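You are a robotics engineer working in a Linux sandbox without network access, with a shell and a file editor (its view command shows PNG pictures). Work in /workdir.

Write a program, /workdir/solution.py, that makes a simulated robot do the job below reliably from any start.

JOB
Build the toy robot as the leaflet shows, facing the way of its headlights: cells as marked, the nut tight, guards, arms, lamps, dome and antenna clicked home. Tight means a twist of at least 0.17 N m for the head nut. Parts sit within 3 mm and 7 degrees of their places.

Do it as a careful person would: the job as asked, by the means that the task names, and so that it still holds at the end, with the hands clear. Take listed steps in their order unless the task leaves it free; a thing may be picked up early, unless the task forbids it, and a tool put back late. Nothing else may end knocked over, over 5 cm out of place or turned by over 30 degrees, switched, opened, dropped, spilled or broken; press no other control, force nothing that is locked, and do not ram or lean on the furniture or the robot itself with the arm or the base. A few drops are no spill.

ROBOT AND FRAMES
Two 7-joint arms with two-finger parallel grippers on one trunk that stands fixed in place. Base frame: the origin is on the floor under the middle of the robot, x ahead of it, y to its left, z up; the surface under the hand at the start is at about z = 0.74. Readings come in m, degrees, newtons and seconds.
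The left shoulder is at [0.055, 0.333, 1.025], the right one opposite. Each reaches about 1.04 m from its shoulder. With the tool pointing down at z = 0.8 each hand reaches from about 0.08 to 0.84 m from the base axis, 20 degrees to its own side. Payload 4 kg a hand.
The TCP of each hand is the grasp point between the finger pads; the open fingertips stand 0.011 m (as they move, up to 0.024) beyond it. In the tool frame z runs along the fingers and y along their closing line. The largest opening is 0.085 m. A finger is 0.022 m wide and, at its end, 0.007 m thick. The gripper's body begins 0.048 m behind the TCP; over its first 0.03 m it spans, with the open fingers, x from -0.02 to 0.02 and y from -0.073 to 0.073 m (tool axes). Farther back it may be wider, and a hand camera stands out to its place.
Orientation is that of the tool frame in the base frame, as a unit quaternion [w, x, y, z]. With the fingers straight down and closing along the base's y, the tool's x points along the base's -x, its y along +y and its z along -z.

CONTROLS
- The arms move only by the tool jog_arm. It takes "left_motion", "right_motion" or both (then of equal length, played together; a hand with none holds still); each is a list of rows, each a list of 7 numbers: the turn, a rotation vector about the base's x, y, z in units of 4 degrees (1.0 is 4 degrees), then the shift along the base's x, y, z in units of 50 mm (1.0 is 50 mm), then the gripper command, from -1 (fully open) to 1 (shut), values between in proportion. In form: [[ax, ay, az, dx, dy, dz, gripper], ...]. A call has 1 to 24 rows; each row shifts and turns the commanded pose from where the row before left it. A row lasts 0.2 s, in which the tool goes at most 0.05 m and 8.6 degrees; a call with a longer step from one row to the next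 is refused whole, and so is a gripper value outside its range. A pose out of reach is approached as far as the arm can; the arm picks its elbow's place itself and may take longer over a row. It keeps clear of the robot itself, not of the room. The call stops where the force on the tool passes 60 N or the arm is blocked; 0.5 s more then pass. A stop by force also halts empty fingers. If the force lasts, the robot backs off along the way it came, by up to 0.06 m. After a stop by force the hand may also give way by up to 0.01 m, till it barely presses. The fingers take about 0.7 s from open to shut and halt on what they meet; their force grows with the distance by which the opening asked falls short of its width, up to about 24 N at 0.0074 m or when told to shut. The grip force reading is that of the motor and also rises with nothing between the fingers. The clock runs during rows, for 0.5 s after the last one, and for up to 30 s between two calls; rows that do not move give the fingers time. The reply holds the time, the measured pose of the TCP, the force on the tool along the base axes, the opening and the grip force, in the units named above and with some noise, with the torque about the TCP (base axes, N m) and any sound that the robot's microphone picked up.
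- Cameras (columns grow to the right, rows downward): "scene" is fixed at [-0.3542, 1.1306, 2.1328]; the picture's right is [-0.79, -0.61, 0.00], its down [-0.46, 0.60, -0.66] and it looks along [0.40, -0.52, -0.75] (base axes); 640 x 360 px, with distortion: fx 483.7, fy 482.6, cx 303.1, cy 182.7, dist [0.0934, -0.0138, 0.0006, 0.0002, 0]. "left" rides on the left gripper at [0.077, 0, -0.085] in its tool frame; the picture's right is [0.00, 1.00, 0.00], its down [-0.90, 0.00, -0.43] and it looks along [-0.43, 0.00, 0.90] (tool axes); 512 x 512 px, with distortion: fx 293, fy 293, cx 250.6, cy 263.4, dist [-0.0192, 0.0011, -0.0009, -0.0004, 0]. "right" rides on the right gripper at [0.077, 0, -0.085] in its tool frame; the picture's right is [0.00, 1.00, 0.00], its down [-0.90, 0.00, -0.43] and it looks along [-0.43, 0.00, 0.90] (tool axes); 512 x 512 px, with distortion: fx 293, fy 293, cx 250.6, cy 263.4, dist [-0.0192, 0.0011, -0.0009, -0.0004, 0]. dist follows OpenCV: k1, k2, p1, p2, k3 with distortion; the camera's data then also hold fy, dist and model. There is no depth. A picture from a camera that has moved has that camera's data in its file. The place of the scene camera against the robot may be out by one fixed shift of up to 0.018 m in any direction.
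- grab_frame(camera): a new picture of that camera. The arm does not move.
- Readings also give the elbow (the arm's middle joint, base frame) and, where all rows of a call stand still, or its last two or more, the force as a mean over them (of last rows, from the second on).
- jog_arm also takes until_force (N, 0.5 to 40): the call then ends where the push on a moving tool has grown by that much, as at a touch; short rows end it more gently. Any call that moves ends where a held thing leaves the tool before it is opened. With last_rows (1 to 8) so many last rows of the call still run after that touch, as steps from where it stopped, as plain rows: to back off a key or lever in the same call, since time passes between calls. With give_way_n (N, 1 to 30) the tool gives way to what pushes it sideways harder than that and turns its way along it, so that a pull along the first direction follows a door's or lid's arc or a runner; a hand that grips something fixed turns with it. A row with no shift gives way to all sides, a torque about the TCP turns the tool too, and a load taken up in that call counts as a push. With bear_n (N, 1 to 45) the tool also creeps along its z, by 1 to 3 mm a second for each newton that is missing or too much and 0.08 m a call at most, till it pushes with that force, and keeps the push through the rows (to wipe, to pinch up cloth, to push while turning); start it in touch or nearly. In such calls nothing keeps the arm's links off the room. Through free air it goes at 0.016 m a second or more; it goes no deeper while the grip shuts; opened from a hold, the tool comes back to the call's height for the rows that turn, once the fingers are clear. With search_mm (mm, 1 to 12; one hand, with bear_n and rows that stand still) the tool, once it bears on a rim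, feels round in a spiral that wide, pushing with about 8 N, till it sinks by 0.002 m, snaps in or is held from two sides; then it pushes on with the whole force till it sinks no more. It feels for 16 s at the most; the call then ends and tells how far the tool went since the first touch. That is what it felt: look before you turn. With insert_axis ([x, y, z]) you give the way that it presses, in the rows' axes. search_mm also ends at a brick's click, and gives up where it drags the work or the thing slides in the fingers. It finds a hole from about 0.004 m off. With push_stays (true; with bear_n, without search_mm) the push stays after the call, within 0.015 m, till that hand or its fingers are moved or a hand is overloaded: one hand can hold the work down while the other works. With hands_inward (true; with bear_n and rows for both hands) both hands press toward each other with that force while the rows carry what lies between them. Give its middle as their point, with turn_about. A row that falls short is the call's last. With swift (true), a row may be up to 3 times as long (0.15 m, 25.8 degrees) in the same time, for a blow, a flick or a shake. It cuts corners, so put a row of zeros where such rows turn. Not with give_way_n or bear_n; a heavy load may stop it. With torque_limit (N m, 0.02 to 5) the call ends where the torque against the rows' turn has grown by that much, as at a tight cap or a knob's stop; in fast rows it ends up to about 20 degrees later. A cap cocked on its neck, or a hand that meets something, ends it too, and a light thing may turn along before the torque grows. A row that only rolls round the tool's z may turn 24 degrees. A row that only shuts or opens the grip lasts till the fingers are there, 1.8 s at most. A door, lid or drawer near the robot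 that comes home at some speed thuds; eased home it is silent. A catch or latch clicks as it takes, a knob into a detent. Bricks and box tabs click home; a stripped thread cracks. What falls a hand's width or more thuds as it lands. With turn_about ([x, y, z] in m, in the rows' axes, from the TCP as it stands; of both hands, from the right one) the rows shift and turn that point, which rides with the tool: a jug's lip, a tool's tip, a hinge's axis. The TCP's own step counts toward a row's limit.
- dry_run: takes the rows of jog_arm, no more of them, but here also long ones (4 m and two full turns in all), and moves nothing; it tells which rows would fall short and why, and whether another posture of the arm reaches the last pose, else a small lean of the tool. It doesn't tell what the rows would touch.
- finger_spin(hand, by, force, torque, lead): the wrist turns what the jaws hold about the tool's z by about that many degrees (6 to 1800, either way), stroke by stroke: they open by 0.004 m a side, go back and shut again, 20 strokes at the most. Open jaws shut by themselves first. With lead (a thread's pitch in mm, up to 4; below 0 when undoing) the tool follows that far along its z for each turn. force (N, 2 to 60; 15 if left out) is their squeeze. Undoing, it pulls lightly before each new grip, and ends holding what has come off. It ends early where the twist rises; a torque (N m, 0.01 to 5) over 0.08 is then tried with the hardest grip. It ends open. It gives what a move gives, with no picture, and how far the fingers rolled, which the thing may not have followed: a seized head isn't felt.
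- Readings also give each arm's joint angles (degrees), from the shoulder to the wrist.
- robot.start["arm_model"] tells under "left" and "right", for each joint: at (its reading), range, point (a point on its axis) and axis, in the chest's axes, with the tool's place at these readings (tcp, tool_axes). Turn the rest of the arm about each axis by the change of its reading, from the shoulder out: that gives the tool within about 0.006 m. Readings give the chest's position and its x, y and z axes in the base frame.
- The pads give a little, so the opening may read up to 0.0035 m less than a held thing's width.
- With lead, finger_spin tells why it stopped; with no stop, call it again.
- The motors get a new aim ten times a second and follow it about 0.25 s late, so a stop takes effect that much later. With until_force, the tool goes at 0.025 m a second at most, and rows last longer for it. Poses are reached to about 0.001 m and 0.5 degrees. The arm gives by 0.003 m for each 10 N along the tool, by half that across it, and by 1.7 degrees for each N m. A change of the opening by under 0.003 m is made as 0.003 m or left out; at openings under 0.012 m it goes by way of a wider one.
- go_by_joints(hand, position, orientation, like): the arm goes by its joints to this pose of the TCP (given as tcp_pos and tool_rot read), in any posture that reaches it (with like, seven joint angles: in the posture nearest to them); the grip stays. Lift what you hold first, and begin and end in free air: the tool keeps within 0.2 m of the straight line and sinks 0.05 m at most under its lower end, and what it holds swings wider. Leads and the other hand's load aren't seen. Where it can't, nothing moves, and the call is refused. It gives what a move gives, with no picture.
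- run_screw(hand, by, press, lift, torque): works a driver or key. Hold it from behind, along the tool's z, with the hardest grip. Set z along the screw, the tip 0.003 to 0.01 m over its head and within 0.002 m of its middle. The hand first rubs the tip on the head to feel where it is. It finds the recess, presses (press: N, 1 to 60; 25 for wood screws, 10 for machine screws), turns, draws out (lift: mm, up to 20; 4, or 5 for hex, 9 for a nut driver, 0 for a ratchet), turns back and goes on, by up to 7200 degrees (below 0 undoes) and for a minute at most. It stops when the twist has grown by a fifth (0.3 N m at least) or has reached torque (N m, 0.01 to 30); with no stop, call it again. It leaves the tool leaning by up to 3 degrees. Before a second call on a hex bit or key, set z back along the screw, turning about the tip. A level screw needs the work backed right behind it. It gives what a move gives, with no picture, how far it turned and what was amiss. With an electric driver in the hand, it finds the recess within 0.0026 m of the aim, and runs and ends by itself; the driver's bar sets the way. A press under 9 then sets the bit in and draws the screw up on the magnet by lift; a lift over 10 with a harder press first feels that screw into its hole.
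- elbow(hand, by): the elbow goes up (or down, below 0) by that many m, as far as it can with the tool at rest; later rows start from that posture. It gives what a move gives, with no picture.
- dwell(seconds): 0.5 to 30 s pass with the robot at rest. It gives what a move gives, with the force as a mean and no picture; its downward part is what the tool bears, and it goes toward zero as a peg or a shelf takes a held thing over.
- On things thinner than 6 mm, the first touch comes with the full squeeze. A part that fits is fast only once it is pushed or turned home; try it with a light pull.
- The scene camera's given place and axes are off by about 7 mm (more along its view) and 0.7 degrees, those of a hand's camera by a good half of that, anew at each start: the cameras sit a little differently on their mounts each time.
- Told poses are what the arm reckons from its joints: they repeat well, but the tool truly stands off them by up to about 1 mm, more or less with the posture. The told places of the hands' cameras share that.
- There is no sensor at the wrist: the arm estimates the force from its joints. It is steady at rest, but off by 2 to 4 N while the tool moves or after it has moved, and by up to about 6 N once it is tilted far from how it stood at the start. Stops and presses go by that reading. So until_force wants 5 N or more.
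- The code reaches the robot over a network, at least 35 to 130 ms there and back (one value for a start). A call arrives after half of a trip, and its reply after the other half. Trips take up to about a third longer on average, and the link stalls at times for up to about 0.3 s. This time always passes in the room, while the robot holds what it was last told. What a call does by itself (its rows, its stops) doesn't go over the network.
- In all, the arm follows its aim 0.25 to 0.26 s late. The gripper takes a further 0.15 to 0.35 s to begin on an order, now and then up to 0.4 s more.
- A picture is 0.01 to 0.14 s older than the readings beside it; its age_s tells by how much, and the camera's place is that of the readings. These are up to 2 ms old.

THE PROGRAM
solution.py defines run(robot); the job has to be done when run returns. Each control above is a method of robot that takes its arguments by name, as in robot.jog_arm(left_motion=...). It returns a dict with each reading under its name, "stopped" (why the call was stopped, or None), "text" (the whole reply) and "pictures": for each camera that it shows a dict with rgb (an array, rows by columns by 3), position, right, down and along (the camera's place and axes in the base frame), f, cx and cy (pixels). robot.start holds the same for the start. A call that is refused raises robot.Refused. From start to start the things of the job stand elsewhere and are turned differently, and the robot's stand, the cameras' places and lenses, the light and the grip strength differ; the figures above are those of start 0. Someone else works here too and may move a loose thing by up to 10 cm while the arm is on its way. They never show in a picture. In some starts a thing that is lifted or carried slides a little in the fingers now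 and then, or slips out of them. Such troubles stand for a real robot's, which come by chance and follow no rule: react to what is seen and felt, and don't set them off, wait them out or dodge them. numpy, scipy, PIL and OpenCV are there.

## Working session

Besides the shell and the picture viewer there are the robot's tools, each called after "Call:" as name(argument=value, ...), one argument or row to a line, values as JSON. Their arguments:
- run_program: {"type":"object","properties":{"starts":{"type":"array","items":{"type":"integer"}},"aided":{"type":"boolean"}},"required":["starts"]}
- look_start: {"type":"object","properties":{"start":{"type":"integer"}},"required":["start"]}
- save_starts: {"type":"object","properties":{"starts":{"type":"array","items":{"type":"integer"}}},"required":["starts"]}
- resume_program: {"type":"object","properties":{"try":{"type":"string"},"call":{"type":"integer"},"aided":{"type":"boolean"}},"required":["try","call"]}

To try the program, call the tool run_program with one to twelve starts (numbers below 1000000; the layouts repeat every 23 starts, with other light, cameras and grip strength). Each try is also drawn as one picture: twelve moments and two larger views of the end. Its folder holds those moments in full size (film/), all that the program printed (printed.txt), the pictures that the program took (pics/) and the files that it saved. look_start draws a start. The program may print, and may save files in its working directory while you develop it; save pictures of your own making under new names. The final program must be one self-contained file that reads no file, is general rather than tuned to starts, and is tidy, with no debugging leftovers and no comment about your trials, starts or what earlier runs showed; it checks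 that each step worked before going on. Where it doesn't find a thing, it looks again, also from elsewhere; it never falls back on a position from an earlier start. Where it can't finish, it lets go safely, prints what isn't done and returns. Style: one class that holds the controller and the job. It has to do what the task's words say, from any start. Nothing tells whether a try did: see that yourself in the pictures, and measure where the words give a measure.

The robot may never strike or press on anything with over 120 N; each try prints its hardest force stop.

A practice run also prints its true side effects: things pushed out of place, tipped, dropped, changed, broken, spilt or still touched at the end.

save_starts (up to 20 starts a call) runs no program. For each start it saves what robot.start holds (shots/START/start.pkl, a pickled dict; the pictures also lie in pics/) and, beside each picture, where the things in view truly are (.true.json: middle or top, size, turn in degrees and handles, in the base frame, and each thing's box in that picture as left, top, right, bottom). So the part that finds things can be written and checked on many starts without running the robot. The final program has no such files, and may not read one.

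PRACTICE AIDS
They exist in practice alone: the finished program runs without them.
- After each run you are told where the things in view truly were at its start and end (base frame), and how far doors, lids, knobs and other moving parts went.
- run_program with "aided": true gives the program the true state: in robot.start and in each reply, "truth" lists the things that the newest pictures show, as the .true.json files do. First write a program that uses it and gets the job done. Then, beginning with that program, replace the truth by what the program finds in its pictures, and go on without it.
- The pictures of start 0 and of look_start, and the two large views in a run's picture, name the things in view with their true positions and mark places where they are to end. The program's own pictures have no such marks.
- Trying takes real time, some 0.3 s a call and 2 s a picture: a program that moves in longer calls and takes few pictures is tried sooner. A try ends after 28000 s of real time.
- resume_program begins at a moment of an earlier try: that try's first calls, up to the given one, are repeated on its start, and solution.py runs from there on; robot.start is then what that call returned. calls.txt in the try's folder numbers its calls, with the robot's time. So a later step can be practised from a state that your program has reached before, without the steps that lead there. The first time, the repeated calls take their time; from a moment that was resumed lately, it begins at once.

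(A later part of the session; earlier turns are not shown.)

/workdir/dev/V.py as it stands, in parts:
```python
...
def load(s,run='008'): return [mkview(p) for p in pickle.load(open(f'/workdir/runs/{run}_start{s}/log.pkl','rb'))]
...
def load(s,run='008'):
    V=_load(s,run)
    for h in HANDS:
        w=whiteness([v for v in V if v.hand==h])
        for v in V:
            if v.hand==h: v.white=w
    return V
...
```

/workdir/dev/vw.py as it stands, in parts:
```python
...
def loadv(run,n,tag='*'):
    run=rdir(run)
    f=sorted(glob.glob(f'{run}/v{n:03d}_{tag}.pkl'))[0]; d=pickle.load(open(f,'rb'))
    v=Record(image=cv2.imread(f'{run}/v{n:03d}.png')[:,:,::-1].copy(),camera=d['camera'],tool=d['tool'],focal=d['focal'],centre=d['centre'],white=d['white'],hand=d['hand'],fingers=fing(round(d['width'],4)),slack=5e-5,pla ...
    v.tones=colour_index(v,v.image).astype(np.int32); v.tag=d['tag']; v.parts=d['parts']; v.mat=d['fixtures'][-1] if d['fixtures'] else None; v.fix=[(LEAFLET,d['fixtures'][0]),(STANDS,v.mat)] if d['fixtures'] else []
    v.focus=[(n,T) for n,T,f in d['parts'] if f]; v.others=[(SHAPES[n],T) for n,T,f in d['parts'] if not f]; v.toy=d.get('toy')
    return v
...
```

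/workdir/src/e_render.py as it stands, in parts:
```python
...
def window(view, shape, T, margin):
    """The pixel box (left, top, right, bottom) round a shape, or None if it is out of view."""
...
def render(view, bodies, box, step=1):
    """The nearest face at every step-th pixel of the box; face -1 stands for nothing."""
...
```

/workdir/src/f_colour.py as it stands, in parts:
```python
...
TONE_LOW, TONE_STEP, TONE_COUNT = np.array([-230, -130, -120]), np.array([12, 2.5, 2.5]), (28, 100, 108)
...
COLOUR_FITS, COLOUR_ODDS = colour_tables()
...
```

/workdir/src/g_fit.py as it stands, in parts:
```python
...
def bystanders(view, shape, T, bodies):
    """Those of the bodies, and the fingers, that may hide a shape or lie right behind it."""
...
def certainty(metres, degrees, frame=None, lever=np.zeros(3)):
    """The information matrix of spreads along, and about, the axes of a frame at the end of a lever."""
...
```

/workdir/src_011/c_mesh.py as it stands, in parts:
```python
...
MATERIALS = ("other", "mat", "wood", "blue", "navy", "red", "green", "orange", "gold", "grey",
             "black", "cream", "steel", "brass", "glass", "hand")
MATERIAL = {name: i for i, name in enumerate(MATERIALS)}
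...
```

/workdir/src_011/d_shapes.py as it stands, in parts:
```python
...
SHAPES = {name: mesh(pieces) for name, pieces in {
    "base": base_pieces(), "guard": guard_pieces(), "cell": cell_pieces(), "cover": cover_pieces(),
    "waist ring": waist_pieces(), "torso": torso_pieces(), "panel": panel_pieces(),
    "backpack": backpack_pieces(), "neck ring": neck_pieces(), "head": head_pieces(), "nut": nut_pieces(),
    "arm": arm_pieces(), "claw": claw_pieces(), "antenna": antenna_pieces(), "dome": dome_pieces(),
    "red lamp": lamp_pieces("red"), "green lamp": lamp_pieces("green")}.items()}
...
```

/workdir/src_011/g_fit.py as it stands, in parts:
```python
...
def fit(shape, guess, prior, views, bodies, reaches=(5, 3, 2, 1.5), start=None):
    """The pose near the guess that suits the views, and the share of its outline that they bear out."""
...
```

```bash
cd /workdir/dev; cat gmm.py; cat > lab3.py <<'E'
# label pixels from saved views
from vw import *
R={}
for f in ('h3_held010.pkl','h3_held011.pkl'):
    for r in pickle.load(open(f,'rb')): R[r[0],r[1]]=r
rng=np.random.default_rng(0); S={m:[] for m in MATERIALS}
for f in sorted(glob.glob('/workdir/runs/01[01]*/v*_*.pkl')):
    run,n,tag=f.split('/')[-2],int(f.split('/')[-1][1:4]),f.split('_')[-1][:-4]
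    if tag=='look': continue
    v=loadv(run,n,tag); v.slack=3e-4
    items=[(nm,T,q) for nm,T,q in v.parts]; 
    if (run,n) in R and tag=='held': items=[(nm,R[run,n][3] if q else T,q) for nm,T,q in items]
    bodies=[(SHAPES[nm],T) for nm,T,q in items]
    for k,(nm,T,q) in enumerate(items):
        if not q and (rng.random()>.15 or np.linalg.norm(T[:3,3]-v.camera[:3,3])>.35): continue
        sh=SHAPES[nm]; others=v.fix+bodies[:k]+bodies[k+1:]
        if window(v,sh,T,2) is None: continue
        r=fit(sh,T,certainty(.001,1.5),[v],others,(3,1.5))
        if r.seen<15 or r.match<(.42 if q else .6): continue
        w=r.views[0]; box=window(w,sh,r.T,2)
        if box is None: continue
        d=render(w,[(sh,r.T)]+bystanders(w,sh,r.T,others),box); M=np.where(d.body[d.face]==0,d.materials[d.face],0)
        for m in np.unique(M)[np.unique(M)>0]:
            mask=ndimage.binary_erosion(M==m,np.ones((4,4)))
            px=v.image[box[1]:box[3],box[0]:box[2]][mask]; px=px[px.max(1)<250]
            if len(px)<8: continue
            px=px[rng.choice(len(px),min(len(px),60),replace=False)]
            rr,g,b=(px*128/v.white).T; t=rr+g+b+45
            S[MATERIALS[m]].append(np.c_[100*np.log(t/429),300*(b-g)/t,300*(rr-g)/t])
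S={m:np.concatenate(x) for m,x in S.items() if x}; pickle.dump(S,open('lab3.pkl','wb'))
for m,x in S.items():
    idx=np.ravel_multi_index(((x-TONE_LOW)/TONE_STEP).astype(int).T,TONE_COUNT,mode='clip'); F=COLOUR_FITS[idx]
    print(m,len(x),'fit<.3: %.2f'%(F[:,MATERIAL[m]]<.3).mean(),'bench better: %.2f'%(np.maximum(F[:,1],F[:,2])>F[:,MATERIAL[m]]).mean(), np.percentile(x[:,0],(2,10,50,90)).round())
E
./py lab3.py
```

```text
from V import *
def feats(c):
    s=c.sum(-1)+45.; return np.stack([300*(c[...,0]-c[...,1])/s,300*(c[...,2]-c[...,1])/s,100*np.log(s/429)],-1)
def gmm(F,K,floor=(1.6,1.6,14),it=40,out=0.03):
    rng=np.random.default_rng(0); F=F[rng.permutation(len(F))[:12000]]
    o=np.argsort(F[:,2]); R=np.zeros((len(F),K))
    for k,ix in enumerate(np.array_split(o,K)): R[ix,k]=1
    R*=(np.linalg.norm((F-np.median(F,0))/(np.percentile(abs(F-np.median(F,0)),70,axis=0)+floor),axis=1)<4)[:,None]
    for _ in range(it):
        w=R.sum(0)/R.sum(); mu=R.T@F/R.sum(0)[:,None]
        C=[((F-mu[k]).T*R[:,k])@(F-mu[k])/R[:,k].sum()+np.diag(floor)**2 for k in range(K)]
        D=np.stack([w[k]*np.exp(-.5*np.sum((F-mu[k])@np.linalg.inv(C[k])*(F-mu[k]),1))/np.sqrt(np.linalg.det(C[k]))/15.75 for k in range(K)],1)
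        R=D/(D.sum(1,keepdims=True)+out/3e6)
    return w,mu,C
def table(C,L,Ks,outs={}):
    lines=[]
    for name,K in Ks.items():
        w,mu,Cv=gmm(feats(C[L==MATERIAL[name]]),K,out=outs.get(name,3)); rows=[]
        for k in np.argsort(mu[:,2]):
            c=Cv[k]; p=[2,1,0]; l=np.linalg.cholesky(c[np.ix_(p,p)])
            rows.append('(%d, %s)'%(max(1,round(100*w[k])),', '.join('%g'%(round(x,1)+0 if abs(x)<10 else round(x)) for x in np.r_[mu[k][p],l[np.tril_indices(3)]])))
        lines.append('    "%s": [%s],'%(name,(',\n'+' '*(9+len(name))).join(rows)))
    return '\n'.join(lines)
def write(tab):
    s=open('/workdir/dev/colour.tpl').read().replace('@TABLE@',tab); open('/workdir/src/f_colour.py','w').write(s)
if __name__=='__main__':
    from plotc import loadlab
    from c1 import STARTS
    C,L=loadlab(); data=pickle.load(open('lab.pkl','rb')); X=[];Y=[]
    for s in STARTS:
        for v in load(s):
            w=[d[3] for d in data if d[0]==s and d[1]==v.hand][0]; c=v.image/w*128; f=feats(c)
            for name,m in (('green',(f[...,0]<-45)&(f[...,1]<-15)&(f[...,2]>-110)),('orange',(f[...,0]>50)&(f[...,1]<-50)&(f[...,2]>-90)),('navy',(f[...,1]>85)&(f[...,0]>-42)&(f[...,2]>-110))):
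                m=ndimage.binary_erosion(m); X.append(c[m]); Y+=[MATERIAL[name]]*m.sum()
    C=np.concatenate([C]+X); L=np.r_[L,Y]; print(np.bincount(L))
    write(table(C,L,dict(mat=2,wood=2,blue=3,navy=2,red=3,green=2,orange=2,gold=4,grey=3,black=3,cream=2,steel=2),dict(mat=60,wood=30)))
blue 11352 fit<.3: 1.00 bench better: 0.00 [-225. -225. -222. -220.]
navy 4560 fit<.3: 1.00 bench better: 0.74 [-225. -225. -222. -220.]
red 22856 fit<.3: 1.00 bench better: 0.00 [-225. -225. -222. -219.]
green 4514 fit<.3: 1.00 bench better: 0.50 [-225. -225. -222. -219.]
orange 2160 fit<.3: 1.00 bench better: 1.00 [-225. -225. -222. -219.]
gold 11405 fit<.3: 1.00 bench better: 1.00 [-225. -225. -222. -219.]
grey 20221 fit<.3: 1.00 bench better: 0.00 [-225. -225. -222. -219.]
black 14514 fit<.3: 0.50 bench better: 0.00 [-225. -225. -222. -219.]
cream 7508 fit<.3: 1.00 bench better: 0.00 [-225. -225. -222. -220.]
steel 8614 fit<.3: 1.00 bench better: 0.00 [-225. -225. -222. -219.]
brass 6120 fit<.3: 1.00 bench better: 1.00 [-225. -225. -222. -220.]
glass 1033 fit<.3: 1.00 bench better: 1.00 [-225. -225. -222. -220.]
hole 1895 fit<.3: 0.00 bench better: 0.00 [-225. -225. -223. -221.]
```

```bash
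cd /workdir; wc -l src/*; ls dev; cat dev/ed.py dev/build.py
```

```text
   116 src/a_head.py
    91 src/b_kin.py
   123 src/c_mesh.py
   180 src/d_shapes.py
   106 src/e_render.py
    85 src/f_colour.py
   154 src/g_fit.py
   289 src/h_find.py
   417 src/i_room.py
   643 src/j_job.py
  2204 total
P_antenna.pkl
P_arm.pkl
P_backpack.pkl
P_base.pkl
P_cell.pkl
P_claw.pkl
P_cover.pkl
P_dome.pkl
P_green lamp.pkl
P_guard.pkl
P_head.pkl
P_neck ring.pkl
P_nut.pkl
P_panel.pkl
P_torso.pkl
P_waist ring.pkl
S.py
V.py
X.py
__pycache__
ba.py
build.py
c1.py
cal1.pkl
cmp.py
colour.tpl
crops.py
d1.py
dall.sh
dbg.py
det0.pkl
det10.pkl
det11.pkl
det12.pkl
det14.pkl
det16.pkl
det2.pkl
det20.pkl
det3.pkl
det6.pkl
det7.pkl
det9.pkl
dims.py
dims0.py
dims1.pkl
dims2.py
ed.py
geo.py
gmm.py
h1.py
h2.py
h3.py
h3_guard.pkl
h3_held010.pkl
h3_held011.pkl
h3_lamp.pkl
h3a.txt
h3b.txt
h4.py
h5.py
h6.py
h7.py
h8.py
h9.py
ikfit.py
lab.pkl
lab.py
lab2.pkl
lab2.py
lab3.pkl
lab3.py
lg.py
lib.py
montage.py
o1.txt
o2.txt
orth2.py
ortho.py
p1.py
p1a.txt
p1b.txt
p2.py
p3.py
plotc.py
py
r1.py
shapes.tpl
t1.py
t2.py
t3.py
tab.py
tpl.py
tr.py
vw.py
def sub(f,a,b,n=1):
    f='/workdir/'+f; s=open(f).read(); assert s.count(a)>=1,(f,a); open(f,'w').write(s.replace(a,b) if n==0 else s.replace(a,b,n))
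def cut(f,a,b,new):
    f='/workdir/'+f; s=open(f).read(); i=s.index(a); j=s.index(b,i) if b else len(s); open(f,'w').write(s[:i]+new+s[j:])
A,Bk,C,D,Er,F,G,H,I,J=['src/'+n+'.py' for n in 'a_head b_kin c_mesh d_shapes e_render f_colour g_fit h_find i_room j_job'.split()]
DBG='dev/dbg.py'
import glob,sys
def source(upto='z'):
    return ''.join(open(f).read() for f in sorted(glob.glob('/workdir/src/*.py')) if f.split('/')[-1][0]<=upto)
if __name__=='__main__':
    s=source()
    if len(sys.argv)>1: s+='\n\n'+open(sys.argv[1]).read()
    open('/workdir/solution.py','w').write(s)
```

```bash
cd /workdir/src; cat a_head.py d_shapes.py
```

```text
"""Builds the toy robot of the leaflet with two arms and their hand cameras."""
import contextlib
import functools
import itertools
from types import SimpleNamespace as Record

import cv2
import numpy as np
from scipy import linalg, ndimage
from scipy.sparse.csgraph import dijkstra
from scipy.spatial.distance import cdist
from scipy.spatial.transform import Rotation

MM = 0.001
UP = np.array([0.0, 0.0, 1.0])
HANDS = ("left", "right")
OTHER = {"left": "right", "right": "left"}
TABLE_TOP, MAT_TOP = 0.740, 0.748


# ---------------------------------------------------------------- rigid poses (4 x 4, metres)

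def unit(v):
    v = np.asarray(v, float)
    return v / np.maximum(np.linalg.norm(v, axis=-1, keepdims=True), 1e-12)


def turn(axis, degrees):
    """Pose(s) turned about the coordinate axis 0, 1 or 2."""
    a = np.radians(degrees)
    T = np.tile(np.eye(4), np.shape(a) + (1, 1))
    i, j = (axis + 1) % 3, (axis + 2) % 3
    T[..., i, i] = T[..., j, j] = np.cos(a)
    T[..., j, i], T[..., i, j] = np.sin(a), -np.sin(a)
    return T


def shift(x, y=None, z=None):
    T = np.eye(4)
    T[:3, 3] = x if y is None else (x, y, z)
    return T


def pose(position, rotation):
    T = shift(position)
    T[:3, :3] = rotation[:3, :3]
    return T


def inverse(T):
    return np.linalg.inv(T)


def moved(T, points):
    return np.asarray(points) @ np.swapaxes(T[..., :3, :3], -1, -2) + (T[:3, 3] if T.ndim == 2 else T[:, None, :3, 3])


def nudged(T, step):
    """T shifted, and turned about its own origin, along the world's axes."""
    return pose(T[:3, 3] + step[:3], Rotation.from_rotvec(step[3:]).as_matrix() @ T[:3, :3])


def offset(A, B):
    """The step for which nudged(B, step) is A."""
    return np.r_[A[:3, 3] - B[:3, 3], Rotation.from_matrix(A[:3, :3] @ B[:3, :3].T).as_rotvec()]


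def apart(A, B):
    """Distance and angle in degrees between two poses."""
    step = offset(A, B)
    return np.linalg.norm(step[:3]), np.degrees(np.linalg.norm(step[3:]))


def angle(a, b):
    return np.degrees(np.arccos(np.clip(np.sum(unit(a) * unit(b), axis=-1), -1, 1)))


def aligning(a, b):
    """The least turn that takes direction a to direction b."""
    return pose(np.zeros(3), Rotation.align_vectors([unit(b)], [unit(a)])[0].as_matrix())


def bearing(direction):
    return np.degrees(np.arctan2(direction[1], direction[0]))


def heading(T):
    return bearing(T[:, 0])


def levelled(T):
    """The pose that stands upright on the mat where T is."""
    return pose(np.r_[T[:2, 3], MAT_TOP], turn(2, heading(T)))


def slope(yaw, descent):
    """The direction towards yaw that goes down by so many degrees."""
    return (turn(2, yaw) @ turn(1, descent))[:3, 0]


def downward(yaw, lean=0.0):
    """The tool pointing down with its camera looking towards yaw; it leans that way too."""
    return turn(2, yaw) @ turn(1, 180.0 - lean)


def eased(rows):
    """Shares of a way for steps of at most one of its rows, shorter at the two ends."""
    count = int(np.ceil(rows + 1e-6))
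    return np.r_[0.35, 1:count, count - 0.35, count] / count if count > 1 else np.ones(1)


def between(A, B, stride):
    """Poses on the straight way from A to B."""
    distance, degrees = apart(B, A)
    return [nudged(A, share * offset(B, A)) for share in eased(max(distance / stride, degrees / 8))]


PANEL_SLOT, ANTENNA_BLOCK, MAT_HALF = (-105, 160), (-70, -385), (140, 430)


# Each part is drawn as it sits on the finished robot: x to the front, z up, its foot at z = 0.

def bore(radius, bottom, top):
    """The darkness in a narrow hole."""
    return turned("hole", (radius, bottom + 0.1), (radius, top - 0.1), count=12)


def base_pieces():
    deck, bay_y = 40, 23
    bay = oblong(25.75, 13.4)
    hull = oblong(55, 45, 6)
    half = np.concatenate([hull[:10], [(-55, 0), (55, 0)]]) - (0, bay_y)
    side = placed(shift(0, bay_y, 0), stack("grey", (half, 8), (half, deck), (bay, deck), (bay, 28)))
    side += block("grey", (-30, 30), (45, 68), (36, deck))
    rib = (15, 3.9)
    side += placed(shift(0, 57, 0), stack("grey", (oblong(*rib), deck), (oblong(*rib), 46.4),
                                             (oblong(rib[0] - 1, rib[1] - 1), 46.4 + 1.5)))
    track = oblong(64, 18, 17.99, 7) + (0, 18)
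    side += placed(turn(0, 90), prism("black", track, -67.8, -46.4))
    for x in (-45, -15, 15, 45):
        side += placed(shift(x, 67.8, 18) @ turn(0, -90), turned("gold", (13, 0), (13, 0.4), count=16))
    side += placed(shift(55, 26, 25) @ turn(1, 90), turned("glass", *cap(8, 0, 5.8, 3), count=16))
    marks = []
    for s in (1, -1):
        bar = prism("black", oblong(1.95, 8), deck, deck + 0.1)
        cross = prism("red", oblong(1.95, 8), deck, deck + 0.1) + prism("red", oblong(8, 1.95), deck, deck + 0.1)
        marks += placed(shift(41 * s, bay_y * s, 0), bar) + placed(shift(41 * s, -bay_y * s, 0), cross)
    square = oblong(5, 5)
    mast = stack("steel", (square, deck), (square, 206.5), (0.75 * square, 208))
    return mirrored(side) + marks + mast + turned("steel", (3, 208), (3, 218), count=12)


def guard_pieces():
    outline = np.array([(-60, 0), (60, 0), (60, 3), (25, 13), (-25, 13), (-60, 3)])
    return placed(turn(0, 90), prism("red", outline, -11.5, 11.5))


def cell_pieces():
    """The cell stands about its middle, its plus end up."""
    r = 12.8
    pieces = turned("navy", (r, -25), (r, 9.7)) + turned("cream", (r, 9.7), (r, 23))
    return pieces + turned("steel", (3.3, 23), (3.3, 25), count=12)


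def cover_pieces():
    hole, wall, inside = oblong(5.4, 5.4), oblong(33, 43, 5), oblong(31, 41, 3)
    boss = circle(19.8)
    return stack("blue", (hole, 19), (inside, 19), (inside, 0), (wall, 0), (wall, 21), (boss, 21),
                 (boss, 34), (hole, 34), hollow=True)


def waist_pieces():
    r, hole = 22.75, 7.5
    return turned("black", (hole, 0), (r, 0), (r, 17.8), (hole, 17.8), hollow=True, count=32)


def torso_pieces():
    hole, wall = oblong(5.4, 5.4), oblong(23, 39, 5.3)
    top, shelf = 68, 43.8
    side = block("blue", (-11.8, 11.8), (39, 63), (34.8, shelf))
    peg = oblong(4.5, 4.5)
    side += placed(shift(0, 52, 0), stack("grey", (peg, shelf), (peg, 56.2), (0.75 * peg, 56.2 + 2)))
    side += prism("gold", np.array([(17.8, 28), (-4.8, 28 + 7), (-4.8, 28 - 7)]), top, top + 0.1)
    front = [(26.7, 30), 23.2, (8.5, 50)]
    back = [(18.4, 22), 15, (8.5, 50)]
    for s, (wall_y, lip_y, zs) in ((1, front), (-1, back)):
        side += block("blue", (s * 23, s * 30.8), wall_y, zs)
        side += block("blue", (s * 28, s * 30.8), (lip_y, wall_y[0]), zs)
        side += block("blue", (s * 23, s * 30.8), (0, wall_y[0]), (zs[0], zs[0] + 3))
    return stack("blue", (hole, 0), (wall, 0), (wall, top), (hole, top), hollow=True) + mirrored(side)


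def panel_pieces():
    face = placed(shift(2, 0, 0), block("black", (0, 0.1), (-18.5, 18.5), (32.5, 46)))
    for y, material in ((-12.8, "red"), (0, "gold"), (12.8, "green")):
        face += placed(shift(2, y, 23) @ turn(1, 90), turned(material, (4.8, 0), (4.8, 0.1), count=14))
    return block("cream", (-2, 2), (-26, 26), (0, 54.3)) + face


def backpack_pieces():
    """The origin is under the antenna's socket; the flange is ahead."""
    top = 50
    pieces = prism("gold", oblong(10, 18, 4), 0, top)
    return pieces + block("gold", (10, 15), (-13.5, 13.5), (0, top)) + block("gold", (15, 19), (-18, 18), (0, top))


def neck_pieces():
    r, hole = 16.7, 7.5
    return turned("brass", (hole, 0), (r, 0), (r, 12), (hole, 12), hollow=True, count=32)


def head_pieces():
    hole, wall = oblong(5.4, 5.4), oblong(23, 27, 5)
    top, rim, ear = 37.9, 43.8, 23.2
    pieces = stack("grey", (hole, 0), (wall, 0), (wall, top), (hole, top), hollow=True)
    pieces += turned("grey", (14.4, top), (17.3, top), (17.3, rim), (14.4, rim), hollow=True)
    side = block("grey", (-8.8, 8.8), (27, 45), (14, ear))
    side += placed(shift(0, 36.9, 0), turned("steel", (2.6, ear), (2.6, 31.2), count=12))
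    side += block("gold", (23, 23 + 0.2), (4, 17.5), (19.5, 30))
    return pieces + mirrored(side) + block("black", (23, 23 + 0.1), (-22.8, 22.8), (4, 34))


def nut_pieces():
    r, step = 12.3, 3.2
    return turned("brass", (8.7, 0), (8.7, step), (r, step), (r, 17.3)) + bore(3, -0.2, 17.5)


def arm_pieces():
    """The origin is under the shoulder's socket."""
    hole, cube, peg = oblong(4.3, 4.3), oblong(11, 11, 2.8), oblong(3.5, 3.5)
    pieces = stack("grey", (hole, 14), (hole, 0), (cube, 0), (cube, 20.9), (0.72 * cube, 22))
    pieces += placed(shift(0, 0, 10.6) @ turn(1, 90), turned("black", (8.45, 11), (8.45, 53.6), count=16))
    pieces += block("grey", (53.6, 73.5), (-8.9, 8.9), (0.5, 10.1))
    return pieces + placed(shift(64.7, 0, 0), stack("grey", (peg, 10.1), (peg, 21.4), (0.7 * peg, 21.4 + 2)))


def claw_pieces():
    """The origin is under its square hole."""
    hole, wall, top = oblong(3.7, 3.7), oblong(9, 9) + (0, 0), 12
    section = np.array([(8.9, 0, 0), (8.9, 0, top), (16, 0, top), (16, 0, 0)])
    ring = skin([moved(shift(22.3, 0, 0) @ turn(2, a), section) for a in np.linspace(29, 360 - 29, 21)], "red")
    return stack("red", (hole, 0), (wall, 0), (wall, top), (hole, top), hollow=True) + ring


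def antenna_pieces():
    pieces = turned("steel", (2.8, 1.5), (2.8, 13), count=12)
    pieces += turned("black", (6.75, 13), (6.75, 29), (2.3, 32.2), count=16)
    ball = [(5 * np.sin(a), 88 - 5 * np.cos(a)) for a in np.linspace(0.3, 3.0, 7)]
    return pieces + turned("steel", (2, 32.2), (2, 88 - 4), count=12) + turned("red", *ball, count=12)


def dome_pieces():
    return turned("orange", (18.5, 22), (18.5, 0), (20.8, 0), *cap(20.8, 21, 13), count=32)


def lamp_pieces(colour):
    return turned(colour, (7.15, 0), *cap(7.15, 12.4, 6.9, 4), count=16) + bore(2.9, -0.2, 9)


def leaflet_pieces():
    """The card leans back from its foot, which runs along y."""
    return placed(turn(1, 25), block("cream", (0, 2), (-220, 220), (0, 300)))


def stand_pieces():
    """What is fixed on the mat: the panel's slot, the antenna's block and the cells' cradles."""
    slot = stack("wood", *[(o + PANEL_SLOT, z) for o, z in ((oblong(7.5, 32), 0), (oblong(7.5, 32), 14),
                                                             (oblong(2.7, 27), 14), (oblong(2.7, 27), 0.1))])
    cradles = [block("wood", (x - 1.5, x + 1.5), (y - 10, y + 10), (0, 4))[0] for x in (-113, -88) for y in (273, 368)]
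    return slot + cradles + prism("wood", oblong(9, 9) + ANTENNA_BLOCK, 0, 11)


def finger_pieces(opening):
    """The hand in its tool frame; only the faces of the pads are drawn exactly."""
    gap, tip = opening / MM / 2 - 0.3, finger_tip(opening) / MM
    face = oblong(11, 18.75, 2.5, 3) + (0, tip - 18.75)
    pad = placed(turn(0, 90), prism("black", face, -gap - 0.2, -gap) + prism("hand", face, -gap - 6.9, -gap - 0.2))
    back = block("hand", (-9, 9), (gap + 5, gap + 14), (tip - 40, tip - 5))
    links = skin([np.c_[oblong(21, w) + (0, y), np.full(4, z)] for w, y, z in
                  ((30, 46, -90), (18, gap + 17, tip - 48), (11, gap + 9, tip - 37))], "hand")
    return mirrored(pad + back + links) + block("hand", (-20, 20), (-40, 40), (-90, -46))


def finger_tip(opening):
    """How far the finger tips stand beyond the TCP."""
    return -0.0329 + np.sqrt(0.05715 ** 2 - (opening / 2 - 0.005) ** 2)


SHAPES = {name: mesh(pieces) for name, pieces in {
    "base": base_pieces(), "guard": guard_pieces(), "cell": cell_pieces(), "cover": cover_pieces(),
    "waist ring": waist_pieces(), "torso": torso_pieces(), "panel": panel_pieces(),
    "backpack": backpack_pieces(), "neck ring": neck_pieces(), "head": head_pieces(), "nut": nut_pieces(),
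    "arm": arm_pieces(), "claw": claw_pieces(), "antenna": antenna_pieces(), "dome": dome_pieces(),
    "red lamp": lamp_pieces("red"), "green lamp": lamp_pieces("green")}.items()}
MAT = mesh(block("mat", (-140, 140), (-430, 430), (-8, 0)), 40)
LEAFLET, STANDS = mesh(leaflet_pieces(), 12), mesh(stand_pieces())
```

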